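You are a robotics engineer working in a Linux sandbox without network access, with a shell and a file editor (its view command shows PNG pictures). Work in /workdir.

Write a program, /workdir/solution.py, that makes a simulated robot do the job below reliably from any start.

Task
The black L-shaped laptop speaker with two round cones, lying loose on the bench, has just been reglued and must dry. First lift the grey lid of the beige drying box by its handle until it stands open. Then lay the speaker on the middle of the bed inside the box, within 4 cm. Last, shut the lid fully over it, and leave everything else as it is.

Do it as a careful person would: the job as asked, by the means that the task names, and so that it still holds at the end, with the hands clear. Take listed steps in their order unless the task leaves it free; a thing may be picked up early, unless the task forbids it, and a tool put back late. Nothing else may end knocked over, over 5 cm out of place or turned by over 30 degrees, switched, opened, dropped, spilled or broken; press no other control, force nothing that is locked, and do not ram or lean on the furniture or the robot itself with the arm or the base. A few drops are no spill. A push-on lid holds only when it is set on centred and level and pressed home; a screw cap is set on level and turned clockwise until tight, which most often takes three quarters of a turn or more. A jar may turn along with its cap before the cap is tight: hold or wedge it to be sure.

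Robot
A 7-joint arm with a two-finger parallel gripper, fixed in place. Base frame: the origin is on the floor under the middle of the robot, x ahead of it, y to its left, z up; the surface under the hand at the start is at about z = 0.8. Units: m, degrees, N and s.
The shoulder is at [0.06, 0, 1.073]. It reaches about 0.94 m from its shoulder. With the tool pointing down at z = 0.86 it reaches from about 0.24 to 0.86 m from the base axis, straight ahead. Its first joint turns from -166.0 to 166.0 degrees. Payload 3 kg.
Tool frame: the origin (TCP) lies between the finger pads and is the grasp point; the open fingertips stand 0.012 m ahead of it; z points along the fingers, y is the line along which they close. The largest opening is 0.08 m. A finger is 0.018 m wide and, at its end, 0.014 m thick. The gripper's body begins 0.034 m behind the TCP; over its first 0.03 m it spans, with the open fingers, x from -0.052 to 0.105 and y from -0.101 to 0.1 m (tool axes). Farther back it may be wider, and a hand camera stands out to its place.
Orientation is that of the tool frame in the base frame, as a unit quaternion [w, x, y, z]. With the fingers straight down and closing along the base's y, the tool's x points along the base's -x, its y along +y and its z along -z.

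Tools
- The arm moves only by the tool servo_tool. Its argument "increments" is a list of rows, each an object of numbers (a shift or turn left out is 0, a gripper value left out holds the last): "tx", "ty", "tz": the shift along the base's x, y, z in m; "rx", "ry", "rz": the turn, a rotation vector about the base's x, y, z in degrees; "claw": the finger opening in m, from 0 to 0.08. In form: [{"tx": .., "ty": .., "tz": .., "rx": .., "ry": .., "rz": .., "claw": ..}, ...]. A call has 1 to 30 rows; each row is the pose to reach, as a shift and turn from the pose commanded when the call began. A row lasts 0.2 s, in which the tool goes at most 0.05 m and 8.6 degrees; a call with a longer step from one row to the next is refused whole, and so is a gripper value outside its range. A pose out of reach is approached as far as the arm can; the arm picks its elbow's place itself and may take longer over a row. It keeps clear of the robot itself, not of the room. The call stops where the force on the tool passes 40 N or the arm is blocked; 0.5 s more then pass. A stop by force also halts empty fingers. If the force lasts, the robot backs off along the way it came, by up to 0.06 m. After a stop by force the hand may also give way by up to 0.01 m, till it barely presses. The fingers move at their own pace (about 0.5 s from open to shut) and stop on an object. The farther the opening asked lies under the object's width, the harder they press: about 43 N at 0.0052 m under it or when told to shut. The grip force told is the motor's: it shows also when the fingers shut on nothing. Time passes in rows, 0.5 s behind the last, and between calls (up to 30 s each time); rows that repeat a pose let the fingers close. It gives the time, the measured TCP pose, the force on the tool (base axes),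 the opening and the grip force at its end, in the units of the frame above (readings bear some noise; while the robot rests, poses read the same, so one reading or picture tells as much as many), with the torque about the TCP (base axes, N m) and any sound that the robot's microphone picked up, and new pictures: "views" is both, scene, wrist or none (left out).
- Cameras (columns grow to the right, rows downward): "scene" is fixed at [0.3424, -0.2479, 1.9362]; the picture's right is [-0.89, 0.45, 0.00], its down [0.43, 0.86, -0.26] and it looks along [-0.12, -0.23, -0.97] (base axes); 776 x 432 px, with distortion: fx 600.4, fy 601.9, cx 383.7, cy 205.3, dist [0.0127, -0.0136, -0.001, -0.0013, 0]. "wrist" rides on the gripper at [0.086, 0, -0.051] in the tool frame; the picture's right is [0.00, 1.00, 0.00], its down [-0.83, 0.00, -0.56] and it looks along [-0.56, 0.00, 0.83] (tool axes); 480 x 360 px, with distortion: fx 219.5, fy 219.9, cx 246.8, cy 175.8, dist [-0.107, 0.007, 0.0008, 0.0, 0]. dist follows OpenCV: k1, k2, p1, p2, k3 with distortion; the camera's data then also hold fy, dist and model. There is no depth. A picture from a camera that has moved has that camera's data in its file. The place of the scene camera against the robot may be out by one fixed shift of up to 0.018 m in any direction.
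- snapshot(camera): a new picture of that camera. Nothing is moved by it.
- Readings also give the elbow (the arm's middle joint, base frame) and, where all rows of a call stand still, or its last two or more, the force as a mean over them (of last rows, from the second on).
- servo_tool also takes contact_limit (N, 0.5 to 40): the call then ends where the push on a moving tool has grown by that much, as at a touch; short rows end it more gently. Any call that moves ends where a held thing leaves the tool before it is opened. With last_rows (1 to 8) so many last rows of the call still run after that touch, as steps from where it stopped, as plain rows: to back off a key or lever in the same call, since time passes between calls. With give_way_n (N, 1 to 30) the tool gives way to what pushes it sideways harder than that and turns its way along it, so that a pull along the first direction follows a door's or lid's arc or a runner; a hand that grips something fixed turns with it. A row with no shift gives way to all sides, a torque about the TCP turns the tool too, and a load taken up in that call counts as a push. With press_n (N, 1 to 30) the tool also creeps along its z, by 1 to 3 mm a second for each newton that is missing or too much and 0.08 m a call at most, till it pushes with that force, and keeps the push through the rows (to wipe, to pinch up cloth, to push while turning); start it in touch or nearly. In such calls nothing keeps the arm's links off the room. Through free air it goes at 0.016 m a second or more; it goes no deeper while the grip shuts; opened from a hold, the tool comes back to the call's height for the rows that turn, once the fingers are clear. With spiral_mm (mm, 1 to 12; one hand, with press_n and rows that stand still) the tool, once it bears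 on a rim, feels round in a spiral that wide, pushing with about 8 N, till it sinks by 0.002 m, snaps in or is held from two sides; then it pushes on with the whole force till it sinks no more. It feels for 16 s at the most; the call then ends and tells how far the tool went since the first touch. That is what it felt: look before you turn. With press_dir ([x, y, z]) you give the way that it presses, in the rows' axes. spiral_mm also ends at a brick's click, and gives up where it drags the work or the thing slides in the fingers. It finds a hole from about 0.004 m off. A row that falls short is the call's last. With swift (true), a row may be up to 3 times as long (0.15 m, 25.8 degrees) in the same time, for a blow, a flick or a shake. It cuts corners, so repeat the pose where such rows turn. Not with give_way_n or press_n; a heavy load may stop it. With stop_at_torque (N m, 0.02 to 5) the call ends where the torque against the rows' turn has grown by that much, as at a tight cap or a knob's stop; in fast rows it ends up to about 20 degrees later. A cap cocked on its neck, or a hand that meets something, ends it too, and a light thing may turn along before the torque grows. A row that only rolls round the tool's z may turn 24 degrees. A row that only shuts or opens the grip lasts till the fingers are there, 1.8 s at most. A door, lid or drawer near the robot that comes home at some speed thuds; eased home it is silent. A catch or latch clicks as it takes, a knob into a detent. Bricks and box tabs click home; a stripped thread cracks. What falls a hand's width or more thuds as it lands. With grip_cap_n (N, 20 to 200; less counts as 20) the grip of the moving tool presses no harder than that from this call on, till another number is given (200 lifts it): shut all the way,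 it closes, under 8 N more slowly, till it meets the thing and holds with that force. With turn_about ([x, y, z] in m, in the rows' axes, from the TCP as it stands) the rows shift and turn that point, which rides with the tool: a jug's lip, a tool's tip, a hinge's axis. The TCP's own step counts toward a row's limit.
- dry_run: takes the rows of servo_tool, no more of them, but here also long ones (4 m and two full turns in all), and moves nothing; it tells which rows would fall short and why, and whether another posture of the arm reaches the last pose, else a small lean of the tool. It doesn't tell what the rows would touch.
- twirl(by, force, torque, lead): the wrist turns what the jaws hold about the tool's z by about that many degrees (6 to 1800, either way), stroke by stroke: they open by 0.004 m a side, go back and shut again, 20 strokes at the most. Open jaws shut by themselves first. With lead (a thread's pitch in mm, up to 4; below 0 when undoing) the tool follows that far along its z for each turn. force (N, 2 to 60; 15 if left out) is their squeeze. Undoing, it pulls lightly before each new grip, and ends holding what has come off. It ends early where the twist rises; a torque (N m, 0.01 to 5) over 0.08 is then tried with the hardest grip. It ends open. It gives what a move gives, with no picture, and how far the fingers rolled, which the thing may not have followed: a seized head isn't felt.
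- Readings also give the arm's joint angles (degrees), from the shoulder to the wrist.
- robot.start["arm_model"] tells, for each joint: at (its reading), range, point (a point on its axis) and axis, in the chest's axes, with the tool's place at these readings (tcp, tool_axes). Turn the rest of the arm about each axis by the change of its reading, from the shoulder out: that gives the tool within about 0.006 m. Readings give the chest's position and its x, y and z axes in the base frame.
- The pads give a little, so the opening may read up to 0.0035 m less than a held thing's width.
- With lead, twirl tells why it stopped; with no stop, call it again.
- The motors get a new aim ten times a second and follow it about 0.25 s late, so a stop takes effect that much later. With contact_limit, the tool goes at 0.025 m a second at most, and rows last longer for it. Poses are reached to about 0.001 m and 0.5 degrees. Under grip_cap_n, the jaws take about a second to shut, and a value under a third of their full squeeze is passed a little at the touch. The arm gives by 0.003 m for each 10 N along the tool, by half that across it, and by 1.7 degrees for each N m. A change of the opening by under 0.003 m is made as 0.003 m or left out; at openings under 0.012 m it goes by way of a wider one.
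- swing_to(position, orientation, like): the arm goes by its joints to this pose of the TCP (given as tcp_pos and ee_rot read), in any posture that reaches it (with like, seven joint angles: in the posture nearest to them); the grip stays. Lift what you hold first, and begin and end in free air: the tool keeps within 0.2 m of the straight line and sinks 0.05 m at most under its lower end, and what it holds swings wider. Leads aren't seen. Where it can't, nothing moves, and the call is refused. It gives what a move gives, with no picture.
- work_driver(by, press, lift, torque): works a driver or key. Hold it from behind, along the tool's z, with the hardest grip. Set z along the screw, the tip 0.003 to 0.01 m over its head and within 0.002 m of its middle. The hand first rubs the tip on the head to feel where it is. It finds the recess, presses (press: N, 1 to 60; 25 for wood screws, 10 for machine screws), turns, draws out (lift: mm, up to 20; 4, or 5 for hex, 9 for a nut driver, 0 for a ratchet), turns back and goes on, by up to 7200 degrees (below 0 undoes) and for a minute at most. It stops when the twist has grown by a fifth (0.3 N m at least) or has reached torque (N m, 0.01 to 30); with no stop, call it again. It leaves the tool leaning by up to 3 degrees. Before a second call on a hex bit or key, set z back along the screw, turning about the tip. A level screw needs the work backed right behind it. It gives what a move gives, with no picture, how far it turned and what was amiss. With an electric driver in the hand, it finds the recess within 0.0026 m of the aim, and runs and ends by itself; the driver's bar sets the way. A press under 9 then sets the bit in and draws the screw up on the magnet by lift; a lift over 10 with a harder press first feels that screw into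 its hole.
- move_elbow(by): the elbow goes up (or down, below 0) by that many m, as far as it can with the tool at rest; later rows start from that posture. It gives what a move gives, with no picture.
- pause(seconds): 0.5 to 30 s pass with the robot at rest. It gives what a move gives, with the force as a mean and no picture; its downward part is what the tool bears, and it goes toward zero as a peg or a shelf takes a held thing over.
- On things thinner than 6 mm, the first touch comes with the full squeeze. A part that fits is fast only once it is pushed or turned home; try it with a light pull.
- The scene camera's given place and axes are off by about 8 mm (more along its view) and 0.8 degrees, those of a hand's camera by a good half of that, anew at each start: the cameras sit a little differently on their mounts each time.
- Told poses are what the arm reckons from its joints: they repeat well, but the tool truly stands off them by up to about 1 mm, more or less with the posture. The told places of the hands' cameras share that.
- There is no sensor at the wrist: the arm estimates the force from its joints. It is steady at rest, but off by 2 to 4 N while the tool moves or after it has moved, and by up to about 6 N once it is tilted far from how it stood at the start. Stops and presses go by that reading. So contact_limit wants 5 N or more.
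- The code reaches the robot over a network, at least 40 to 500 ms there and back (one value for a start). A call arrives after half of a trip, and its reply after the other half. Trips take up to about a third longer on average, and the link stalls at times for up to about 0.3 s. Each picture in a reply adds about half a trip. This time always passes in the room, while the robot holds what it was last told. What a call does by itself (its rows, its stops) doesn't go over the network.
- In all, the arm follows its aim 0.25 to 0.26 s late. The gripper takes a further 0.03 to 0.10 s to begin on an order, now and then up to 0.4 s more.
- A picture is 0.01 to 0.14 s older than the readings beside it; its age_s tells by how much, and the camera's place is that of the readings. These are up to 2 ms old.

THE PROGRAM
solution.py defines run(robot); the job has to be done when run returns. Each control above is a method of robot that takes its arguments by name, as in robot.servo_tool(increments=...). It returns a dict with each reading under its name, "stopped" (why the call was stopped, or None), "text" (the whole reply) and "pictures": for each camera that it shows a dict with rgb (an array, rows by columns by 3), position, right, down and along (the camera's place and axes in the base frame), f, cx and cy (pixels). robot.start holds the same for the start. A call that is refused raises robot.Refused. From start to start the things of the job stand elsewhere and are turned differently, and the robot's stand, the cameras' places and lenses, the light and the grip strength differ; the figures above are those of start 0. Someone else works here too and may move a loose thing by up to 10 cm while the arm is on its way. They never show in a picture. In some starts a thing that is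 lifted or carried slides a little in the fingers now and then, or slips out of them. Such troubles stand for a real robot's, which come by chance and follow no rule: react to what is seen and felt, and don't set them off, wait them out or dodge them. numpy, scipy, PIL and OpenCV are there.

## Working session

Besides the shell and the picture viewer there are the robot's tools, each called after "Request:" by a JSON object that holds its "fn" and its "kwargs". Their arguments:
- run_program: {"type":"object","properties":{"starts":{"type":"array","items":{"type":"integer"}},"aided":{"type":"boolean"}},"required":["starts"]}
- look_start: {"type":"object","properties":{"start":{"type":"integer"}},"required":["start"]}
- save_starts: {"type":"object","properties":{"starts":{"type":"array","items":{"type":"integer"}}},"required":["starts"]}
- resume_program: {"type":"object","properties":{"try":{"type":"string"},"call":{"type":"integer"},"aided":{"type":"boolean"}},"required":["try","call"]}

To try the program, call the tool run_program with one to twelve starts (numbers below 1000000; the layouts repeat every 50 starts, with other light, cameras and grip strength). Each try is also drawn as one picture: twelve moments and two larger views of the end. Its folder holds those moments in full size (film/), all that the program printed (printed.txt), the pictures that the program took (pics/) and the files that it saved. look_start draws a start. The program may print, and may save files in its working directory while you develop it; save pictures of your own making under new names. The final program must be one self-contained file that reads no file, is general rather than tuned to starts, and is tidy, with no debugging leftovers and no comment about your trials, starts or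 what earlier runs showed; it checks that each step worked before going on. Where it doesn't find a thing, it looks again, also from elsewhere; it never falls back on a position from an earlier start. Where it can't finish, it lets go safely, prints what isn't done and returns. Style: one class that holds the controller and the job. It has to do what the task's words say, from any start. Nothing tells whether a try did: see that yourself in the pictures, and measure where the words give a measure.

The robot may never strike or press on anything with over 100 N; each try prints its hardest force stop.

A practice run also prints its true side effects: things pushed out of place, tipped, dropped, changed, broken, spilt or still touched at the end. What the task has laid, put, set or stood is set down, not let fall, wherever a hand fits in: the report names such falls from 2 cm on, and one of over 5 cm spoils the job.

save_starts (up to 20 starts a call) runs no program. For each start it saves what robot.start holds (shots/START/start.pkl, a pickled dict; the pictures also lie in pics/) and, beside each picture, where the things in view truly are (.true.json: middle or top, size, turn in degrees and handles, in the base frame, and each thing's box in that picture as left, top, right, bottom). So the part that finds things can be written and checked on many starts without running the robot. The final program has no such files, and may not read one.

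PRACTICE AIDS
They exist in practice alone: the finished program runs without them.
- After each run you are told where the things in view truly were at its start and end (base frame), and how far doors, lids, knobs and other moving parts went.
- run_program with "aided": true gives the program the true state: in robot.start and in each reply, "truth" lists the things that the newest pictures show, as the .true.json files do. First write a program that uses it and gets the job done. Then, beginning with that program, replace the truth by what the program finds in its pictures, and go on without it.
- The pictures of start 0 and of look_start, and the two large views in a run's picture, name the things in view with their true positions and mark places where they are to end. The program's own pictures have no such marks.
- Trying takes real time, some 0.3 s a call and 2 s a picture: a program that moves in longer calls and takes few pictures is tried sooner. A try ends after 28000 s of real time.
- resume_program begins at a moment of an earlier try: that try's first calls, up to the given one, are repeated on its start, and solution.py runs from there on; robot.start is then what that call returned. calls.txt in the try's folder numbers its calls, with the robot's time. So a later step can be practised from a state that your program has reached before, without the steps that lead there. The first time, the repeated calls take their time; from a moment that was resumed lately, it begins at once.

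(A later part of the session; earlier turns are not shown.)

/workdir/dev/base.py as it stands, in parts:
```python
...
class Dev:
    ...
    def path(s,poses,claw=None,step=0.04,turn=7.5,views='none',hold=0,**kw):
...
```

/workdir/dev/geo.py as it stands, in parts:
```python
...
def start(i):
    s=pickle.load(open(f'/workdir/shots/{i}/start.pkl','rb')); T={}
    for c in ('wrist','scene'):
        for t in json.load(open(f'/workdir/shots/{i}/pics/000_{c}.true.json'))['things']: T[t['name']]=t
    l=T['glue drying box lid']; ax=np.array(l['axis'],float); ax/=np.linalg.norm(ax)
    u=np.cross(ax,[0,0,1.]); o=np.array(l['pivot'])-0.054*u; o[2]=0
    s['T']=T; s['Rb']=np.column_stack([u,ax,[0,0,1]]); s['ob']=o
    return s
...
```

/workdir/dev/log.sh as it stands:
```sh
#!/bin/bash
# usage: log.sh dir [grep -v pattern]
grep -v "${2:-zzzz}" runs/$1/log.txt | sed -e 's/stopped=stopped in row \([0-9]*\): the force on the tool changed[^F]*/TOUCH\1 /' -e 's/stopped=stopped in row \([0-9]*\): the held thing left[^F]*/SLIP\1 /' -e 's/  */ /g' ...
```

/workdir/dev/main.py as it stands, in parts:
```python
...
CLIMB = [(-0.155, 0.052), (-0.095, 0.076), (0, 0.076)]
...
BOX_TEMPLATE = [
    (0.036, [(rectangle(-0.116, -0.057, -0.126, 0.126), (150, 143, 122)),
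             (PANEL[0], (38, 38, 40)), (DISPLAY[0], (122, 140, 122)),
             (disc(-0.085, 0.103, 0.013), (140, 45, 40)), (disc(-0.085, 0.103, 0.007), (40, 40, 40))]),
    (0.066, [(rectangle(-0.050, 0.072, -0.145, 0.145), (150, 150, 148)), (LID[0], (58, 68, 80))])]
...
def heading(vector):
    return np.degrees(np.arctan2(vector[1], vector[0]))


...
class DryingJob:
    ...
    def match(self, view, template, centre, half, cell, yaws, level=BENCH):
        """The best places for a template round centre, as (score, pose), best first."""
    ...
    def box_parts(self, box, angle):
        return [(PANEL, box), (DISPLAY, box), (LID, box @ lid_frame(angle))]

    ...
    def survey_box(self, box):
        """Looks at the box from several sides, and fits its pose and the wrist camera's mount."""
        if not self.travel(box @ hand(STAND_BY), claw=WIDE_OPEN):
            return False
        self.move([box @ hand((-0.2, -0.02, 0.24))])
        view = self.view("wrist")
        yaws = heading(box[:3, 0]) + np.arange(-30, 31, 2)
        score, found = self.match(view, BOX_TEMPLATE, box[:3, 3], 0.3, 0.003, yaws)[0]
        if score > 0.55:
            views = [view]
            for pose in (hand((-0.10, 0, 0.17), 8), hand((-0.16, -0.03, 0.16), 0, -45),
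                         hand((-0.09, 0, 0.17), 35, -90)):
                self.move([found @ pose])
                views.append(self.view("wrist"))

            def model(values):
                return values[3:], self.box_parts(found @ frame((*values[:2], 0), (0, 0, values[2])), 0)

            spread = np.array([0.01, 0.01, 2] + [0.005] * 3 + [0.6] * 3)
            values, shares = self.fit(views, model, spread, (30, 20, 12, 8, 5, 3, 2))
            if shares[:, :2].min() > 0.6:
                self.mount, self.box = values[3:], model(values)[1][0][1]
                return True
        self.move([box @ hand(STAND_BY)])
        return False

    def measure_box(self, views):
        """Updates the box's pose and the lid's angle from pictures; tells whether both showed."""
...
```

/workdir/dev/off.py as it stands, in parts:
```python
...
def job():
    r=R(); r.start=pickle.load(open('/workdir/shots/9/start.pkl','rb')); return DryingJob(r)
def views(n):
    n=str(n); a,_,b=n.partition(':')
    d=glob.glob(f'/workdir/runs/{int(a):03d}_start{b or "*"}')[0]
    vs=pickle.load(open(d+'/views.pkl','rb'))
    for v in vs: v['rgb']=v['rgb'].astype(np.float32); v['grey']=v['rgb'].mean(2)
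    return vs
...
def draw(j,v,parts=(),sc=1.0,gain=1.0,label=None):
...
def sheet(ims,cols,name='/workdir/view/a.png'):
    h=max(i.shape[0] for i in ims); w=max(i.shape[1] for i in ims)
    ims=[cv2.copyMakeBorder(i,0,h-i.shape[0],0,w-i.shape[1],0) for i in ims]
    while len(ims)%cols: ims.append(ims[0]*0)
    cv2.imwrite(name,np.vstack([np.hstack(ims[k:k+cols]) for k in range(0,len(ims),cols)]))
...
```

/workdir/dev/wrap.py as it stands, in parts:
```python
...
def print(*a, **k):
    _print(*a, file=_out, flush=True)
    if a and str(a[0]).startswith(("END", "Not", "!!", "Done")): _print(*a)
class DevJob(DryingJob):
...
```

Request:
{"fn": "run_program", "kwargs": {"starts": [79,80,81,82,83,84,85,87,89], "aided": true}}

```text
start 79: the program ran to its end; ended at 169 s after 106 calls; force stops 0; side effects: none; picture: runs/018_start79/film.png
truly, at the start (base frame, m): glue drying box lid middle [0.878, 0.22, 0.866], turned to -0.0 degrees (shut 0.0, open 100.0); left-channel speaker middle [0.338, 0.161, 0.805], turned -173.0 degrees; glue drying box bed top [0.88, 0.22, 0.836], turned -90.0 degrees; right-hand laptop fan middle [0.37, -0.071, 0.804], turned -90.0 degrees; right-hand fan wheel middle [0.37, -0.07, 0.804], turned to -0.0 degrees (shut 0.0, open 360.0); bottom cover middle [0.601, 0.25, 0.802], turned -88.0 degrees; screw tray middle [0.55, -0.055, 0.804], turned -90.0 degrees
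truly, at the end (base frame, m): glue drying box lid middle [0.878, 0.22, 0.866], turned to -0.0 degrees (shut 0.0, open 100.0); glue drying box bed top [0.88, 0.22, 0.836], turned -90.0 degrees; bottom cover middle [0.601, 0.25, 0.802], turned -88.0 degrees; fault note middle [0.61, 0.37, 0.802], turned -82.0 degrees; screw tray middle [0.55, -0.055, 0.804], turned -90.0 degrees; right-hand laptop fan middle [0.37, -0.071, 0.804], turned -90.0 degrees; right-hand fan wheel middle [0.37, -0.07, 0.804], turned to -0.0 degrees (shut 0.0, open 360.0); index card middle [0.54, 0.515, 0.801], turned 0.0 degrees; rubber stamp middle [0.645, 0.485, 0.833], turned -90.0 degrees; star driver middle [0.775, 0.005, 0.872], turned -90.0 degrees; glue drying box power key middle [0.795, 0.323, 0.836], slid to -0.0 (shut 0.0, open 0.002); battery link middle [0.574, -0.089, 0.804], turned -82.0 degrees; five point driver middle [0.775, -0.031, 0.872], turned -90.0 degrees
truly, parts that move: glue drying box lid turns from 0 (shut) to 100 (open) degrees: -0 at the start, -0 to 98.7 on the way, -0 at the end; right-hand fan wheel turns from 0 (shut) to 360 (open) degrees: -0 at the start, -0 to -0 on the way, -0 at the end; glue drying box power key slides from 0 (shut) to 2 (open) mm: -0 at the start, -0 to -0 on the way, -0 at the end; desk lamp switch slides from 0 (shut) to 2 (open) mm: -0 at the start, -0 to -0 on the way, -0 at the end
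Done: the speaker lies 0.004 m from the middle of the bed, and the lid is shut.
END t 168.9 calls 106

start 80: the program ran to its end; ended at 214 s after 107 calls; force stops 0; side effects: none; picture: runs/018_start80/film.png
truly, at the start (base frame, m): glue drying box lid middle [0.878, 0.12, 0.866], turned to -0.0 degrees (shut 0.0, open 100.0); left-channel speaker middle [0.366, -0.018, 0.805], turned 167.0 degrees; glue drying box bed top [0.88, 0.12, 0.836], turned -90.0 degrees; right-hand fan wheel middle [0.37, -0.17, 0.804], turned to -0.0 degrees (shut 0.0, open 360.0); right-hand laptop fan middle [0.37, -0.171, 0.804], turned -90.0 degrees; screw tray middle [0.55, -0.155, 0.804], turned -90.0 degrees; battery link middle [0.574, -0.189, 0.804], turned -82.0 degrees; five point driver middle [0.775, -0.131, 0.872], turned -90.0 degrees; star driver middle [0.775, -0.095, 0.872], turned -90.0 degrees; cross driver middle [0.776, -0.167, 0.872], turned -90.0 degrees; flat driver middle [0.776, -0.204, 0.872], turned -90.0 degrees; port board middle [0.682, -0.292, 0.817], turned -90.0 degrees
truly, at the end (base frame, m): glue drying box lid middle [0.878, 0.12, 0.866], turned to -0.0 degrees (shut 0.0, open 100.0); glue drying box bed top [0.88, 0.12, 0.836], turned -90.0 degrees; bottom cover middle [0.601, 0.15, 0.802], turned -88.0 degrees; fault note middle [0.61, 0.27, 0.802], turned -82.0 degrees; screw tray middle [0.55, -0.155, 0.804], turned -90.0 degrees; right-hand laptop fan middle [0.37, -0.171, 0.804], turned -90.0 degrees; right-hand fan wheel middle [0.37, -0.17, 0.804], turned to -0.0 degrees (shut 0.0, open 360.0); index card middle [0.54, 0.415, 0.801], turned 0.0 degrees; rubber stamp middle [0.645, 0.385, 0.833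], turned -90.0 degrees; star driver middle [0.775, -0.095, 0.872], turned -90.0 degrees; glue drying box power key middle [0.795, 0.223, 0.836], slid to -0.0 (shut 0.0, open 0.002); battery link middle [0.574, -0.189, 0.804], turned -82.0 degrees; five point driver middle [0.775, -0.131, 0.872], turned -90.0 degrees
truly, parts that move: glue drying box lid turns from 0 (shut) to 100 (open) degrees: -0 at the start, -0 to 99.4 on the way, -0 at the end; right-hand fan wheel turns from 0 (shut) to 360 (open) degrees: -0 at the start, -0 to -0 on the way, -0 at the end; glue drying box power key slides from 0 (shut) to 2 (open) mm: -0 at the start, -0 to -0 on the way, -0 at the end; desk lamp switch slides from 0 (shut) to 2 (open) mm: -0 at the start, -0 to -0 on the way, -0 at the end
Done: the speaker lies 0.001 m from the middle of the bed, and the lid is shut.
END t 214.3 calls 107

start 81: the program ran to its end; ended at 208 s after 107 calls; force stops 0; side effects: none; picture: runs/018_start81/film.png
truly, at the start (base frame, m): glue drying box lid middle [0.705, -0.536, 0.866], turned to -0.0 degrees (shut 0.0, open 100.0); left-channel speaker middle [0.194, -0.248, 0.805], turned 143.0 degrees; glue drying box bed top [0.707, -0.537, 0.836], turned -135.0 degrees; right-hand fan wheel middle [0.141, -0.382, 0.804], turned to -0.0 degrees (shut 0.0, open 360.0); right-hand laptop fan middle [0.141, -0.382, 0.804], turned -135.0 degrees; screw tray middle [0.279, -0.499, 0.804], turned -135.0 degrees; battery link middle [0.272, -0.54, 0.804], turned -127.0 degrees
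truly, at the end (base frame, m): glue drying box lid middle [0.706, -0.536, 0.866], turned to -0.0 degrees (shut 0.0, open 100.0); glue drying box bed top [0.707, -0.537, 0.836], turned -135.0 degrees; bottom cover middle [0.532, -0.319, 0.802], turned -133.0 degrees; fault note middle [0.622, -0.24, 0.802], turned -127.0 degrees; screw tray middle [0.279, -0.499, 0.804], turned -135.0 degrees; right-hand laptop fan middle [0.141, -0.382, 0.804], turned -135.0 degrees; right-hand fan wheel middle [0.141, -0.382, 0.804], turned to -0.0 degrees (shut 0.0, open 360.0); index card middle [0.675, -0.088, 0.801], turned -45.0 degrees; rubber stamp middle [0.728, -0.184, 0.833], turned -135.0 degrees; star driver middle [0.481, -0.615, 0.872], turned -135.0 degrees; glue drying box power key middle [0.72, -0.404, 0.836], slid to -0.0 (shut 0.0, open 0.002); battery link middle [0.272, -0.54, 0.804], turned -127.0 degrees; five point driver middle [0.456, -0.64, 0.872], turned -135.0 degrees
truly, parts that move: glue drying box lid turns from 0 (shut) to 100 (open) degrees: -0 at the start, -0 to 98.7 on the way, -0 at the end; right-hand fan wheel turns from 0 (shut) to 360 (open) degrees: -0 at the start, -0 to -0 on the way, -0 at the end; glue drying box power key slides from 0 (shut) to 2 (open) mm: -0 at the start, -0 to -0 on the way, -0 at the end; desk lamp switch slides from 0 (shut) to 2 (open) mm: -0 at the start, -0 to -0 on the way, -0 at the end
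Done: the speaker lies 0.003 m from the middle of the bed, and the lid is shut.
END t 207.6 calls 107

start 82: the program ran to its end; ended at 173 s after 106 calls; force stops 0; side effects: none; picture: runs/018_start82/film.png
truly, at the start (base frame, m): glue drying box lid middle [0.878, 0.12, 0.866], turned to -0.0 degrees (shut 0.0, open 100.0); left-channel speaker middle [0.328, -0.045, 0.805], turned -24.0 degrees; glue drying box bed top [0.88, 0.12, 0.836], turned -90.0 degrees; index card middle [0.54, 0.415, 0.801], turned 0.0 degrees; fault note middle [0.61, 0.27, 0.802], turned -82.0 degrees; bottom cover middle [0.601, 0.15, 0.802], turned -88.0 degrees; rubber stamp middle [0.645, 0.385, 0.833], turned -90.0 degrees
truly, at the end (base frame, m): glue drying box lid middle [0.878, 0.12, 0.866], turned to -0.0 degrees (shut 0.0, open 100.0); glue drying box bed top [0.879, 0.12, 0.836], turned -90.0 degrees; bottom cover middle [0.601, 0.15, 0.802], turned -88.0 degrees; fault note middle [0.61, 0.27, 0.802], turned -82.0 degrees; screw tray middle [0.55, -0.155, 0.804], turned -90.0 degrees; right-hand laptop fan middle [0.37, -0.171, 0.804], turned -90.0 degrees; right-hand fan wheel middle [0.37, -0.17, 0.804], turned to -0.0 degrees (shut 0.0, open 360.0); index card middle [0.54, 0.415, 0.801], turned 0.0 degrees; rubber stamp middle [0.645, 0.385, 0.833], turned -90.0 degrees; star driver middle [0.775, -0.095, 0.872], turned -90.0 degrees; glue drying box power key middle [0.795, 0.223, 0.836], slid to -0.0 (shut 0.0, open 0.002); battery link middle [0.574, -0.189, 0.804], turned -82.0 degrees; five point driver middle [0.775, -0.131, 0.872], turned -90.0 degrees
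truly, parts that move: glue drying box lid turns from 0 (shut) to 100 (open) degrees: -0 at the start, -0 to 98.6 on the way, -0 at the end; glue drying box power key slides from 0 (shut) to 2 (open) mm: -0 at the start, -0 to -0 on the way, -0 at the end; right-hand fan wheel turns from 0 (shut) to 360 (open) degrees: -0 at the start, -0 to -0 on the way, -0 at the end; desk lamp switch slides from 0 (shut) to 2 (open) mm: -0 at the start, -0 to -0 on the way, -0 at the end
Done: the speaker lies 0.002 m from the middle of the bed, and the lid is shut.
END t 172.8 calls 106

start 83: the program ran to its end; ended at 201 s after 131 calls; force stops 0; side effects: none; picture: runs/018_start83/film.png
truly, at the start (base frame, m): glue drying box lid middle [0.878, 0.07, 0.866], turned to -0.0 degrees (shut 0.0, open 100.0); left-channel speaker middle [0.382, -0.076, 0.805], turned -103.0 degrees; glue drying box bed top [0.88, 0.07, 0.836], turned -90.0 degrees; right-hand fan wheel middle [0.37, -0.22, 0.804], turned to -0.0 degrees (shut 0.0, open 360.0); right-hand laptop fan middle [0.37, -0.221, 0.804], turned -90.0 degrees; screw tray middle [0.55, -0.205, 0.804], turned -90.0 degrees; battery link middle [0.574, -0.239, 0.804], turned -82.0 degrees
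truly, at the end (base frame, m): glue drying box lid middle [0.878, 0.07, 0.866], turned to -0.0 degrees (shut 0.0, open 100.0); glue drying box bed top [0.879, 0.07, 0.836], turned -90.0 degrees; bottom cover middle [0.602, 0.102, 0.802], turned -88.0 degrees; fault note middle [0.611, 0.221, 0.802], turned -82.0 degrees; screw tray middle [0.55, -0.205, 0.804], turned -90.0 degrees; right-hand laptop fan middle [0.37, -0.221, 0.804], turned -90.0 degrees; right-hand fan wheel middle [0.37, -0.22, 0.804], turned to -0.0 degrees (shut 0.0, open 360.0); index card middle [0.54, 0.365, 0.801], turned 0.0 degrees; rubber stamp middle [0.645, 0.335, 0.833], turned -90.0 degrees; star driver middle [0.775, -0.145, 0.872], turned -90.0 degrees; glue drying box power key middle [0.795, 0.173, 0.836], slid to -0.0 (shut 0.0, open 0.002); battery link middle [0.574, -0.239, 0.804], turned -82.0 degrees; five point driver middle [0.775, -0.181, 0.872], turned -90.0 degrees
truly, parts that move: glue drying box lid turns from 0 (shut) to 100 (open) degrees: -0 at the start, -0 to 98.6 on the way, -0 at the end; right-hand fan wheel turns from 0 (shut) to 360 (open) degrees: -0 at the start, -0 to -0 on the way, -0 at the end; glue drying box power key slides from 0 (shut) to 2 (open) mm: -0 at the start, -0 to -0 on the way, -0 at the end; desk lamp switch slides from 0 (shut) to 2 (open) mm: -0 at the start, -0 to -0 on the way, -0 at the end
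Done: the speaker lies 0.003 m from the middle of the bed, and the lid is shut.
END t 200.6 calls 131

start 84: the program ran to its end; ended at 207 s after 130 calls; force stops 0; side effects: none; picture: runs/018_start84/film.png
truly, at the start (base frame, m): glue drying box lid middle [0.705, -0.536, 0.866], turned to -0.0 degrees (shut 0.0, open 100.0); left-channel speaker middle [0.305, -0.094, 0.805], turned 3.0 degrees; glue drying box bed top [0.707, -0.537, 0.836], turned -135.0 degrees; right-hand fan wheel middle [0.141, -0.382, 0.804], turned to -0.0 degrees (shut 0.0, open 360.0); right-hand laptop fan middle [0.141, -0.382, 0.804], turned -135.0 degrees; screw tray middle [0.279, -0.499, 0.804], turned -135.0 degrees; battery link middle [0.272, -0.54, 0.804], turned -127.0 degrees
truly, at the end (base frame, m): glue drying box lid middle [0.706, -0.536, 0.866], turned to -0.0 degrees (shut 0.0, open 100.0); glue drying box bed top [0.707, -0.537, 0.836], turned -135.0 degrees; bottom cover middle [0.531, -0.319, 0.802], turned -133.0 degrees; fault note middle [0.622, -0.241, 0.802], turned -127.0 degrees; screw tray middle [0.279, -0.499, 0.804], turned -135.0 degrees; right-hand laptop fan middle [0.141, -0.382, 0.804], turned -135.0 degrees; right-hand fan wheel middle [0.141, -0.382, 0.804], turned to -0.0 degrees (shut 0.0, open 360.0); rubber stamp middle [0.728, -0.184, 0.833], turned -135.0 degrees; index card middle [0.675, -0.088, 0.801], turned -45.0 degrees; star driver middle [0.481, -0.615, 0.872], turned -135.0 degrees; glue drying box power key middle [0.72, -0.404, 0.836], slid to -0.0 (shut 0.0, open 0.002); battery link middle [0.272, -0.54, 0.804], turned -127.0 degrees; five point driver middle [0.456, -0.64, 0.872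], turned -135.0 degrees
truly, parts that move: glue drying box lid turns from 0 (shut) to 100 (open) degrees: -0 at the start, -0 to 99.3 on the way, -0 at the end; right-hand fan wheel turns from 0 (shut) to 360 (open) degrees: -0 at the start, -0 to -0 on the way, -0 at the end; glue drying box power key slides from 0 (shut) to 2 (open) mm: -0 at the start, -0 to -0 on the way, -0 at the end; desk lamp switch slides from 0 (shut) to 2 (open) mm: -0 at the start, -0 to -0 on the way, -0 at the end
Done: the speaker lies 0.001 m from the middle of the bed, and the lid is shut.
END t 206.6 calls 130

start 85: the program ran to its end; ended at 188 s after 108 calls; force stops 0; side effects: none; picture: runs/018_start85/film.png
truly, at the start (base frame, m): glue drying box lid middle [0.878, 0.07, 0.866], turned to -0.0 degrees (shut 0.0, open 100.0); left-channel speaker middle [0.335, 0.153, 0.805], turned -135.0 degrees; glue drying box bed top [0.88, 0.07, 0.836], turned -90.0 degrees; screw tray middle [0.55, -0.205, 0.804], turned -90.0 degrees; right-hand laptop fan middle [0.37, -0.221, 0.804], turned -90.0 degrees; right-hand fan wheel middle [0.37, -0.22, 0.804], turned to -0.0 degrees (shut 0.0, open 360.0); bottom cover middle [0.601, 0.1, 0.802], turned -88.0 degrees; battery link middle [0.574, -0.239, 0.804], turned -82.0 degrees; star driver middle [0.775, -0.145, 0.872], turned -90.0 degrees; five point driver middle [0.775, -0.181, 0.872], turned -90.0 degrees
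truly, at the end (base frame, m): glue drying box lid middle [0.878, 0.07, 0.866], turned to -0.0 degrees (shut 0.0, open 100.0); glue drying box bed top [0.88, 0.07, 0.836], turned -90.0 degrees; bottom cover middle [0.601, 0.1, 0.802], turned -88.0 degrees; fault note middle [0.61, 0.22, 0.802], turned -82.0 degrees; screw tray middle [0.55, -0.205, 0.804], turned -90.0 degrees; right-hand laptop fan middle [0.37, -0.221, 0.804], turned -90.0 degrees; right-hand fan wheel middle [0.37, -0.22, 0.804], turned to -0.0 degrees (shut 0.0, open 360.0); index card middle [0.54, 0.365, 0.801], turned 0.0 degrees; rubber stamp middle [0.645, 0.335, 0.833], turned -90.0 degrees; star driver middle [0.775, -0.145, 0.872], turned -90.0 degrees; glue drying box power key middle [0.795, 0.173, 0.836], slid to -0.0 (shut 0.0, open 0.002); battery link middle [0.574, -0.239, 0.804], turned -82.0 degrees; five point driver middle [0.775, -0.181, 0.872], turned -90.0 degrees
truly, parts that move: glue drying box lid turns from 0 (shut) to 100 (open) degrees: -0 at the start, -0 to 98.2 on the way, -0 at the end; right-hand fan wheel turns from 0 (shut) to 360 (open) degrees: -0 at the start, -0 to -0 on the way, -0 at the end; glue drying box power key slides from 0 (shut) to 2 (open) mm: -0 at the start, -0 to -0 on the way, -0 at the end; desk lamp switch slides from 0 (shut) to 2 (open) mm: -0 at the start, -0 to -0 on the way, -0 at the end
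Done: the speaker lies 0.003 m from the middle of the bed, and the lid is shut.
END t 188.0 calls 108

start 87: the program ran to its end; ended at 195 s after 119 calls; force stops 0; side effects: none; picture: runs/018_start87/film.png
truly, at the start (base frame, m): glue drying box lid middle [0.878, 0.12, 0.866], turned to -0.0 degrees (shut 0.0, open 100.0); left-channel speaker middle [0.332, -0.064, 0.805], turned 16.0 degrees; glue drying box bed top [0.88, 0.12, 0.836], turned -90.0 degrees; bottom cover middle [0.601, 0.15, 0.802], turned -88.0 degrees
truly, at the end (base frame, m): glue drying box lid middle [0.878, 0.12, 0.866], turned to -0.0 degrees (shut 0.0, open 100.0); glue drying box bed top [0.88, 0.12, 0.836], turned -90.0 degrees; bottom cover middle [0.601, 0.15, 0.802], turned -88.0 degrees; fault note middle [0.61, 0.27, 0.802], turned -82.0 degrees; screw tray middle [0.55, -0.155, 0.804], turned -90.0 degrees; right-hand laptop fan middle [0.37, -0.171, 0.804], turned -90.0 degrees; right-hand fan wheel middle [0.37, -0.17, 0.804], turned to -0.0 degrees (shut 0.0, open 360.0); index card middle [0.54, 0.415, 0.801], turned 0.0 degrees; rubber stamp middle [0.645, 0.385, 0.833], turned -90.0 degrees; star driver middle [0.775, -0.095, 0.872], turned -90.0 degrees; glue drying box power key middle [0.795, 0.223, 0.836], slid to -0.0 (shut 0.0, open 0.002); battery link middle [0.574, -0.189, 0.804], turned -82.0 degrees; five point driver middle [0.775, -0.131, 0.872], turned -90.0 degrees
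truly, parts that move: glue drying box lid turns from 0 (shut) to 100 (open) degrees: -0 at the start, -0 to 97.6 on the way, -0 at the end; right-hand fan wheel turns from 0 (shut) to 360 (open) degrees: -0 at the start, -0 to -0 on the way, -0 at the end; glue drying box power key slides from 0 (shut) to 2 (open) mm: -0 at the start, -0 to -0 on the way, -0 at the end; desk lamp switch slides from 0 (shut) to 2 (open) mm: -0 at the start, -0 to -0 on the way, -0 at the end
Done: the speaker lies 0.003 m from the middle of the bed, and the lid is shut.
END t 195.3 calls 119

start 89: the program ran to its end; ended at 187 s after 122 calls; force stops 0; side effects: none; picture: runs/018_start89/film.png
truly, at the start (base frame, m): glue drying box lid middle [0.494, -0.748, 0.866], turned to -0.0 degrees (shut 0.0, open 100.0); left-channel speaker middle [0.0, -0.346, 0.805], turned -148.0 degrees; glue drying box bed top [0.495, -0.749, 0.836], turned -135.0 degrees; right-hand laptop fan middle [-0.071, -0.594, 0.804], turned -135.0 degrees; right-hand fan wheel middle [-0.071, -0.594, 0.804], turned to -0.0 degrees (shut 0.0, open 360.0); screw tray middle [0.067, -0.711, 0.804], turned -135.0 degrees; battery link middle [0.06, -0.752, 0.804], turned -127.0 degrees; bottom cover middle [0.32, -0.531, 0.802], turned -133.0 degrees
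truly, at the end (base frame, m): glue drying box lid middle [0.494, -0.748, 0.866], turned to -0.0 degrees (shut 0.0, open 100.0); glue drying box bed top [0.495, -0.749, 0.836], turned -135.0 degrees; bottom cover middle [0.32, -0.531, 0.802], turned -133.0 degrees; fault note middle [0.41, -0.452, 0.802], turned -127.0 degrees; screw tray middle [0.067, -0.711, 0.804], turned -135.0 degrees; right-hand laptop fan middle [-0.071, -0.594, 0.804], turned -135.0 degrees; right-hand fan wheel middle [-0.071, -0.594, 0.804], turned to -0.0 degrees (shut 0.0, open 360.0); index card middle [0.463, -0.3, 0.801], turned -45.0 degrees; rubber stamp middle [0.516, -0.396, 0.833], turned -135.0 degrees; star driver middle [0.269, -0.827, 0.872], turned -135.0 degrees; glue drying box power key middle [0.508, -0.617, 0.836], slid to -0.0 (shut 0.0, open 0.002); battery link middle [0.06, -0.752, 0.804], turned -127.0 degrees; five point driver middle [0.244, -0.852, 0.872], turned -135.0 degrees
truly, parts that move: glue drying box lid turns from 0 (shut) to 100 (open) degrees: -0 at the start, -0 to 98.8 on the way, -0 at the end; right-hand fan wheel turns from 0 (shut) to 360 (open) degrees: -0 at the start, -0 to -0 on the way, -0 at the end; glue drying box power key slides from 0 (shut) to 2 (open) mm: -0 at the start, -0 to -0 on the way, -0 at the end; desk lamp switch slides from 0 (shut) to 2 (open) mm: -0 at the start, -0 to -0 on the way, -0 at the end
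Done: the speaker lies 0.006 m from the middle of the bed, and the lid is shut.
END t 186.9 calls 122
```

```bash
cd /workdir && for d in runs/018_*; do echo "== $d $(grep -c 'lid ' $d/log.txt) looks, $(grep -c 'lid False' $d/log.txt) false"; dev/log.sh $(basename $d) | grep "ONBOX\|SLIP\|stopped=\|TOUCH" | sed 's/ q=.*//' | cut -c1-130; done; cat > dev/t_margin.py <<'E'
import sys,re; sys.path.insert(0,'/workdir/dev')
from off import *
import main
for d in sorted(sum([glob.glob(f'/workdir/runs/{int(a):03d}_*') for a in sys.argv[1:]],[])):
    a,b=re.search(r'(\d+)_start(\d+)',d).groups(); vs=[v for v in views(f'{a}:{b}') if v['on_hand']]
    j=job(); rec=[]; f0=j.fit
    def fit(*x):
        r=f0(*x); rec.append(r[1]); return r
    j.fit=fit
    box=vs[4]['box']; yaws=heading(box[:3,0])+np.arange(-30,31,2)
    sc=j.match(vs[0],BOX_TEMPLATE,box[:3,3],0.3,0.003,yaws)[0][0]
    j.mount=vs[4]['mount']
    j.fit(vs[:4],lambda x:(j.mount,j.box_parts(box,0)),np.array([1.0]),())
    out=[f'{b}: match {sc:.2f} survey {rec[0][:,:2].min():.2f} grey {np.median(vs[0]["grey"]):.0f} |']
    ns=[int(n) for n in re.findall(r'#(\d+) t=\S+ lid',open(d+'/log.txt').read())]
    for v in vs:
        if v['n'] in ns:
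            rec.clear(); j.box=v['box']; j.measure_box([v]); out.append(f'{j.lid_angle:.0f}:{rec[0].min():.2f}/{rec[-1].max():.2f}')
    print(*out,flush=True)
E
time python dev/t_margin.py 14 15 17 18
```

```text
== runs/018_start79 8 looks, 0 false
 #50 servo_tool t=87.4 TOUCH10 F=[1.6, 0.0, 2.2] p=[0.5761, 0.2389, 0.818]
 #73 servo_tool t=119.2 TOUCH13 F=[-0.4, -1.5, 1.5] p=[0.8578, 0.2342, 0.8514]
#84 ONBOX 0.57 at [ 0.003 -0.003 0.036] [ 0. -1. 2.] err [ 1.4 -1.2 0.2] [ 0.2 -1.1 0.5] 0 true [ 0.001 -0.002 0.036]
 #89 servo_tool t=138.6 stopped=None F=[2.9, -2.1, 7.6] p=[0.9238, 0.2194, 0.9453]
== runs/018_start80 8 looks, 0 false
#85 ONBOX 0.52 at [ 0. -0.001 0.035] [ 0. -2. 2.] err [ 1.2 -0.9 -0.3] [ 0.5 -1.9 1. ] 0 true [-0.001 0. 0.036]
== runs/018_start81 8 looks, 0 false
 #74 servo_tool t=146.8 TOUCH14 F=[0.4, -0.3, 0.9] p=[0.7045, -0.5118, 0.8505]
#85 ONBOX 0.54 at [ 0.003 -0.001 0.036] [-0. -1. 1.] err [1. 0. 0.1] [-0.1 -0.8 0.4] 0 true [ 0.002 -0.001 0.036]
== runs/018_start82 8 looks, 0 false
#84 ONBOX 0.58 at [ 0.002 -0.001 0.035] [ 1. -2. 3.] err [ 1.2 -1.4 -0.8] [ 0.7 -1.6 0.9] 0 true [0.001 0.001 0.036]
== runs/018_start83 8 looks, 0 false
 #75 servo_tool t=121.8 SLIP9 F=[0.4, 3.2, -0.7] p=[0.6661, 0.0882, 0.8414]
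#109 ONBOX 0.55 at [ 0.001 -0.003 0.036] [ 0. -2. 2.] err [ 0.1 -0.1 -0.1] [ 0.2 -1.9 0.8] 0 true [ 0. -0.003 0.036]
== runs/018_start84 8 looks, 0 false
 #16 servo_tool t=28.5 stopped=None F=[-2.2, 7.1, -1.9] p=[0.6774, -0.5083, 0.8966]
 #74 servo_tool t=125.2 SLIP6 F=[0.2, 2.2, -1.5] p=[0.5684, -0.3779, 0.839]
 #97 servo_tool t=154.7 TOUCH13 F=[0.3, 1.3, -0.8] p=[0.7043, -0.5117, 0.8505]
#108 ONBOX 0.58 at [ 0.001 -0. 0.035] [-0. -1. 2.] err [ 1.5 -1.3 -0.7] [-0.2 -1.4 0.3] 0 true [-0. 0.001 0.036]
== runs/018_start85 8 looks, 0 false
#86 ONBOX 0.52 at [ 0.003 -0.001 0.036] [ 0. -0. 1.] err [-0.1 0.4 -0.2] [ 0.1 -0.4 0.2] 0 true [ 0.003 -0.001 0.036]
== runs/018_start87 8 looks, 0 false
#97 ONBOX 0.57 at [ 0.002 -0.002 0.036] [ 2. -1. 2.] err [-0. -0.6 -0. ] [ 1.7 -1.1 1.1] 0 true [ 0.002 -0.002 0.036]
== runs/018_start89 8 looks, 0 false
 #50 servo_tool t=82.7 SLIP6 F=[-1.7, 0.6, 0.4] p=[0.0856, -0.4131, 0.8408]
 #66 servo_tool t=105.9 SLIP12 F=[-1.3, -2.6, 0.4] p=[0.1965, -0.5822, 0.8391]
#100 ONBOX 0.52 at [ 0.005 -0.003 0.035] [-0. -1. 2.] err [ 1.6 -1.8 -0.8] [-0.1 -1.4 0.7] 0 true [ 0.003 -0.001 0.036]
36: match 0.79 survey 0.96 grey 105 | -0:1.00/0.96 52:1.00/1.00 85:1.00/0.93 98:1.00/0.99 97:1.00/0.88 43:1.00/1.00 -0:1.00/0.95
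38: match 0.86 survey 0.98 grey 124 | 0:1.00/0.96 51:1.00/1.00 89:1.00/0.99 97:1.00/0.99 98:1.00/1.00 43:1.00/0.98 0:1.00/0.96
51: match 0.83 survey 0.98 grey 115 | 0:1.00/0.95 52:1.00/1.00 85:1.00/0.95 98:1.00/1.00 97:1.00/0.99 42:1.00/1.00 0:1.00/0.95
53: match 0.85 survey 1.00 grey 102 | 0:1.00/0.98 52:1.00/1.00 85:1.00/0.95 98:1.00/0.91 97:1.00/0.96 43:1.00/0.98 -0:1.00/0.98
54: match 0.82 survey 1.00 grey 92 | 0:1.00/0.98 51:1.00/1.00 81:1.00/0.97 97:1.00/1.00 97:1.00/0.99 42:1.00/0.98 0:1.00/0.98
56: match 0.79 survey 0.96 grey 120 | -0:1.00/0.99 51:1.00/0.98 86:1.00/0.94 97:1.00/0.96 97:1.00/0.96 42:1.00/1.00 -0:1.00/0.98
58: match 0.84 survey 1.00 grey 105 | 0:1.00/0.97 52:1.00/1.00 88:1.00/0.94 98:1.00/0.97 97:1.00/0.99 43:1.00/0.98 0:1.00/0.97
60: match 0.88 survey 1.00 grey 120 | 0:1.00/0.98 52:1.00/0.98 91:1.00/0.96 98:1.00/0.94 98:1.00/0.96 43:1.00/1.00 0:1.00/0.98
61: match 0.83 survey 0.96 grey 107 | 0:1.00/0.94 51:1.00/1.00 89:1.00/0.96 98:1.00/1.00 98:1.00/1.00 42:1.00/0.98 0:1.00/0.94
63: match 0.86 survey 1.00 grey 120 | 0:1.00/0.97 52:1.00/1.00 83:1.00/0.98 98:1.00/1.00 98:1.00/1.00 43:1.00/0.98 0:1.00/0.97
64: match 0.80 survey 1.00 grey 116 | 0:1.00/0.96 51:1.00/1.00 89:1.00/0.94 98:1.00/1.00 98:1.00/0.99 42:1.00/0.98 0:1.00/0.96
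65: match 0.83 survey 1.00 grey 141 | -0:1.00/0.97 51:1.00/1.00 85:1.00/0.98 98:1.00/0.97 99:1.00/0.97 43:1.00/0.98 -0:1.00/0.97
66: match 0.85 survey 1.00 grey 101 | 0:1.00/0.97 52:1.00/1.00 89:1.00/0.99 98:1.00/1.00 98:1.00/1.00 43:1.00/0.98 0:1.00/0.94
67: match 0.82 survey 1.00 grey 109 | 0:1.00/0.94 51:1.00/1.00 89:1.00/0.94 97:1.00/1.00 97:1.00/0.97 43:1.00/1.00 0:1.00/0.96
68: match 0.85 survey 1.00 grey 121 | 0:1.00/0.99 51:1.00/1.00 90:1.00/0.97 98:1.00/0.99 98:1.00/0.99 43:1.00/0.98 0:1.00/0.97
70: match 0.86 survey 1.00 grey 111 | 0:1.00/0.94 52:1.00/0.98 87:1.00/0.94 98:1.00/0.99 98:1.00/0.97 43:1.00/1.00 0:1.00/0.91
71: match 0.84 survey 0.96 grey 110 | 0:1.00/0.97 51:1.00/1.00 91:1.00/0.97 98:1.00/0.99 98:1.00/0.99 43:1.00/1.00 -0:1.00/0.96
72: match 0.86 survey 1.00 grey 117 | 0:1.00/0.97 52:1.00/1.00 91:1.00/0.99 98:1.00/1.00 98:1.00/1.00 42:1.00/0.98 0:1.00/0.97
74: match 0.87 survey 1.00 grey 132 | 0:1.00/0.95 51:1.00/1.00 90:1.00/1.00 96:1.00/0.91 98:1.00/0.77 41:1.00/1.00 -0:1.00/0.93
75: match 0.82 survey 0.98 grey 108 | 0:1.00/0.98 51:1.00/1.00 87:1.00/0.97 97:1.00/0.97 97:1.00/0.97 42:1.00/0.98 -0:1.00/0.98
76: match 0.86 survey 1.00 grey 123 | 0:1.00/0.95 51:1.00/1.00 85:1.00/0.95 97:1.00/1.00 97:1.00/0.99 42:1.00/1.00 0:1.00/0.93
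77: match 0.67 survey 1.00 grey 118 | 0:1.00/0.94 51:1.00/1.00 87:1.00/0.94 98:1.00/1.00 98:1.00/1.00 43:1.00/0.98 -0:1.00/0.93
78: match 0.84 survey 1.00 grey 122 | -0:1.00/0.97 51:1.00/1.00 90:1.00/0.96 97:1.00/0.98 98:1.00/0.98 43:1.00/1.00 0:1.00/0.97
79: match 0.85 survey 1.00 grey 134 | 0:1.00/0.97 50:1.00/1.00 84:1.00/0.98 98:1.00/0.97 97:1.00/0.93 42:1.00/0.98 0:1.00/0.96
80: match 0.81 survey 0.98 grey 119 | 0:1.00/0.95 52:1.00/1.00 90:1.00/0.99 99:1.00/1.00 99:1.00/1.00 43:1.00/0.98 0:1.00/0.95
81: match 0.87 survey 0.98 grey 113 | 0:1.00/0.95 51:1.00/0.98 87:1.00/0.95 98:1.00/1.00 98:1.00/1.00 43:1.00/0.98 0:1.00/0.95
82: match 0.84 survey 0.98 grey 108 | 0:1.00/0.96 51:1.00/0.98 89:1.00/1.00 98:1.00/1.00 98:1.00/1.00 42:1.00/1.00 0:1.00/0.96
83: match 0.88 survey 0.98 grey 126 | -0:1.00/0.96 51:1.00/1.00 91:1.00/1.00 98:1.00/0.99 98:1.00/0.99 43:1.00/0.98 -0:1.00/0.94
84: match 0.87 survey 1.00 grey 111 | 0:1.00/0.95 51:1.00/0.98 87:1.00/0.94 98:1.00/0.96 98:1.00/0.97 43:1.00/1.00 0:1.00/0.94
85: match 0.80 survey 1.00 grey 117 | 0:1.00/0.97 51:1.00/1.00 91:1.00/0.89 98:1.00/0.84 96:1.00/0.88 42:1.00/0.96 0:1.00/0.97
87: match 0.88 survey 1.00 grey 131 | 0:1.00/0.94 51:1.00/1.00 90:1.00/0.99 97:1.00/0.96 96:1.00/0.97 43:1.00/1.00 0:1.00/0.95
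89: match 0.85 survey 1.00 grey 97 | 0:1.00/0.96 52:1.00/1.00 81:1.00/0.97 99:1.00/0.99 99:1.00/1.00 43:1.00/0.88 0:1.00/0.96
real	1m15.092s
user	1m14.855s
sys	0m0.253s
```

```bash
cd /workdir && python - <<'E'
import sys; sys.path.insert(0,'dev')
from off import *
j=job(); vs=views('17:77')
sheet([draw(j,v) for v in vs[:5]]+[draw(j,[v for v in vs if v['on_hand']][-1])],3)
E
```

```text
(no output)
```

View /workdir/view/a.png

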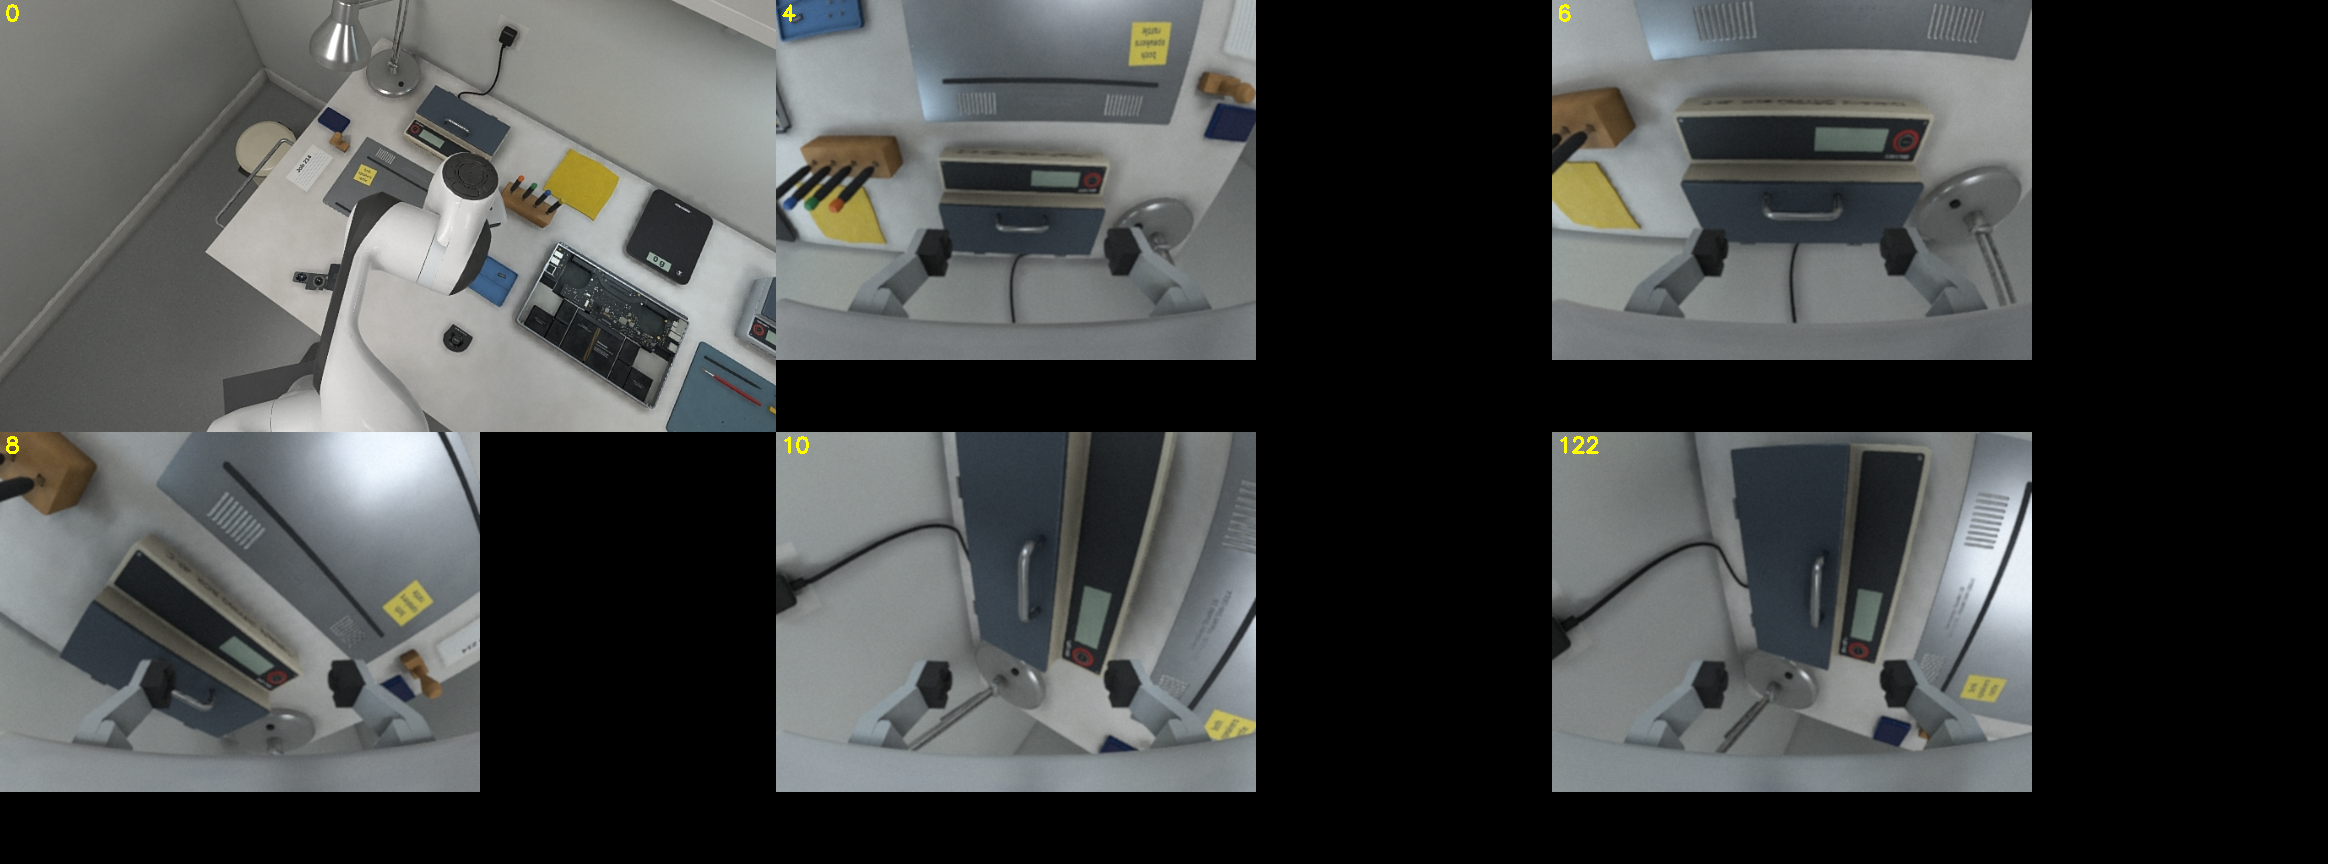

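```bash
cd /workdir && sed -i 's/        if score > 0.55:/        if score > 0.5:/' dev/main.py && cat dev/main.py dev/wrap.py > solution.py; cat >> solution.py <<'E'
_v = DevJob.view
def v(s, camera, reply=None):
    r = _v(s, camera, reply)
    if camera == "scene" and (reply is not None or s.shoulder[1] * 0 + abs(s.robot.start["joint angles"][0]) * 10 % 2 < 9):
        r["rgb"] = r["rgb"] * 0 + 100; r["grey"] = r["grey"] * 0 + 100
    return r
DevJob.view = v
_w = DevJob.way_through
def w(s, stations, limit, yaw=2):
    if stations == CLIMB[-1:]: raise RuntimeError("test")
    return _w(s, stations, limit, yaw)
DevJob.way_through = w
E
```

```text
(no output)
```

Request:
{"fn": "run_program", "kwargs": {"starts": [105,123,112], "aided": true}}

```text
start 105: the program ran to its end; ended at 160 s after 85 calls; force stops 0; side effects: none; picture: runs/019_start105/film.png
truly, at the start (base frame, m): glue drying box lid middle [0.878, 0.32, 0.866], turned to -0.0 degrees (shut 0.0, open 100.0); left-channel speaker middle [0.25, 0.281, 0.805], turned -101.0 degrees; glue drying box bed top [0.88, 0.32, 0.836], turned -90.0 degrees
truly, at the end (base frame, m): glue drying box lid middle [0.941, 0.32, 0.923], turned to 98.1 degrees (shut 0.0, open 100.0); left-channel speaker middle [0.882, 0.319, 0.841], turned -89.0 degrees; glue drying box bed top [0.88, 0.32, 0.836], turned -90.0 degrees; bottom cover middle [0.601, 0.35, 0.802], turned -88.0 degrees; fault note middle [0.61, 0.47, 0.802], turned -82.0 degrees; screw tray middle [0.55, 0.045, 0.804], turned -90.0 degrees; right-hand laptop fan middle [0.37, 0.029, 0.804], turned -90.0 degrees; right-hand fan wheel middle [0.37, 0.03, 0.804], turned to -0.0 degrees (shut 0.0, open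 360.0); index card middle [0.54, 0.615, 0.801], turned 0.0 degrees; rubber stamp middle [0.645, 0.585, 0.833], turned -90.0 degrees; star driver middle [0.775, 0.105, 0.872], turned -90.0 degrees; glue drying box power key middle [0.795, 0.423, 0.836], slid to -0.0 (shut 0.0, open 0.002); battery link middle [0.574, 0.011, 0.804], turned -82.0 degrees; five point driver middle [0.775, 0.069, 0.872], turned -90.0 degrees
truly, parts that move: glue drying box lid turns from 0 (shut) to 100 (open) degrees: -0 at the start, -0 to 98.1 on the way, 98.1 at the end; right-hand fan wheel turns from 0 (shut) to 360 (open) degrees: -0 at the start, -0 to -0 on the way, -0 at the end; glue drying box power key slides from 0 (shut) to 2 (open) mm: -0 at the start, -0 to -0 on the way, -0 at the end; desk lamp switch slides from 0 (shut) to 2 (open) mm: -0 at the start, -0 to -0 on the way, -0 at the end
Not done: laying the speaker on the bed, shutting the lid (test).
END t 160.4 calls 85

start 123: the program ran to its end; ended at 183 s after 90 calls; force stops 0; side effects: none; picture: runs/019_start123/film.png
truly, at the start (base frame, m): glue drying box lid middle [0.17, -0.878, 0.866], turned to -0.0 degrees (shut 0.0, open 100.0); left-channel speaker middle [0.019, -0.295, 0.805], turned 113.0 degrees; glue drying box bed top [0.17, -0.88, 0.836], turned 180.0 degrees; laptop middle [-0.4, -0.613, 0.813], turned 180.0 degrees; laptop lid middle [-0.4, -0.611, 0.802], turned to -0.0 degrees (shut 0.0, open 125.0); right-hand fan wheel middle [-0.12, -0.37, 0.804], turned to -0.0 degrees (shut 0.0, open 360.0); right-hand laptop fan middle [-0.121, -0.37, 0.804], turned -180.0 degrees; battery link middle [-0.139, -0.574, 0.804], turned -172.0 degrees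; port board middle [-0.242, -0.682, 0.817], turned 180.0 degrees; screw tray middle [-0.105, -0.55, 0.804], turned -180.0 degrees; logic board middle [-0.424, -0.669, 0.814], turned -180.0 degrees; flat driver middle [-0.154, -0.776, 0.872], turned -180.0 degrees; cross driver middle [-0.117, -0.776, 0.872], turned 180.0 degrees
truly, at the end (base frame, m): glue drying box lid middle [0.17, -0.937, 0.923], turned to 94.2 degrees (shut 0.0, open 100.0); left-channel speaker middle [0.169, -0.88, 0.841], turned -179.0 degrees; glue drying box bed top [0.17, -0.879, 0.836], turned -180.0 degrees; bottom cover middle [0.2, -0.601, 0.802], turned -178.0 degrees; fault note middle [0.32, -0.61, 0.802], turned -172.0 degrees; screw tray middle [-0.105, -0.55, 0.804], turned -180.0 degrees; right-hand laptop fan middle [-0.121, -0.37, 0.804], turned -180.0 degrees; right-hand fan wheel middle [-0.12, -0.37, 0.804], turned to -0.0 degrees (shut 0.0, open 360.0); index card middle [0.465, -0.54, 0.801], turned -90.0 degrees; rubber stamp middle [0.435, -0.645, 0.833], turned -180.0 degrees; star driver middle [-0.045, -0.775, 0.872], turned -180.0 degrees; glue drying box power key middle [0.273, -0.795, 0.836], slid to -0.0 (shut 0.0, open 0.002); battery link middle [-0.139, -0.574, 0.804], turned -172.0 degrees; five point driver middle [-0.081, -0.775, 0.872], turned -180.0 degrees
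truly, parts that move: glue drying box lid turns from 0 (shut) to 100 (open) degrees: -0 at the start, -0 to 94.2 on the way, 94.2 at the end; laptop lid turns from 0 (shut) to 125 (open) degrees: -0 at the start, -0 to -0 on the way, -0 at the end; right-hand fan wheel turns from 0 (shut) to 360 (open) degrees: -0 at the start, -0 to -0 on the way, -0 at the end; glue drying box power key slides from 0 (shut) to 2 (open) mm: -0 at the start, -0 to -0 on the way, -0 at the end; desk lamp switch slides from 0 (shut) to 2 (open) mm: -0 at the start, -0 to -0 on the way, -0 at the end
Not done: laying the speaker on the bed, shutting the lid (test).
END t 182.8 calls 90

start 112: the program ran to its end; ended at 167 s after 75 calls; force stops 0; side effects: none; picture: runs/019_start112/film.png
truly, at the start (base frame, m): glue drying box lid middle [0.494, -0.748, 0.866], turned to -0.0 degrees (shut 0.0, open 100.0); left-channel speaker middle [0.001, -0.392, 0.805], turned 20.0 degrees; glue drying box bed top [0.495, -0.749, 0.836], turned -135.0 degrees; right-hand laptop fan middle [-0.071, -0.594, 0.804], turned -135.0 degrees; right-hand fan wheel middle [-0.071, -0.594, 0.804], turned to -0.0 degrees (shut 0.0, open 360.0); screw tray middle [0.067, -0.711, 0.804], turned -135.0 degrees
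truly, at the end (base frame, m): glue drying box lid middle [0.538, -0.793, 0.923], turned to 98.2 degrees (shut 0.0, open 100.0); left-channel speaker middle [0.495, -0.751, 0.841], turned -135.0 degrees; glue drying box bed top [0.495, -0.749, 0.836], turned -135.0 degrees; bottom cover middle [0.32, -0.531, 0.802], turned -133.0 degrees; fault note middle [0.41, -0.452, 0.802], turned -127.0 degrees; screw tray middle [0.067, -0.711, 0.804], turned -135.0 degrees; right-hand laptop fan middle [-0.071, -0.594, 0.804], turned -135.0 degrees; right-hand fan wheel middle [-0.071, -0.594, 0.804], turned to -0.0 degrees (shut 0.0, open 360.0); index card middle [0.463, -0.3, 0.801], turned -45.0 degrees; rubber stamp middle [0.516, -0.396, 0.833], turned -135.0 degrees; star driver middle [0.269, -0.827, 0.872], turned -135.0 degrees; glue drying box power key middle [0.508, -0.617, 0.836], slid to -0.0 (shut 0.0, open 0.002); battery link middle [0.06, -0.752, 0.804], turned -127.0 degrees; five point driver middle [0.244, -0.852, 0.872], turned -135.0 degrees
truly, parts that move: glue drying box lid turns from 0 (shut) to 100 (open) degrees: -0 at the start, -0 to 98.2 on the way, 98.2 at the end; right-hand fan wheel turns from 0 (shut) to 360 (open) degrees: -0 at the start, -0 to -0 on the way, -0 at the end; glue drying box power key slides from 0 (shut) to 2 (open) mm: -0 at the start, -0 to -0 on the way, -0 at the end; desk lamp switch slides from 0 (shut) to 2 (open) mm: -0 at the start, -0 to -0 on the way, -0 at the end
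Not done: laying the speaker on the bed, shutting the lid (test).
END t 166.7 calls 75
```

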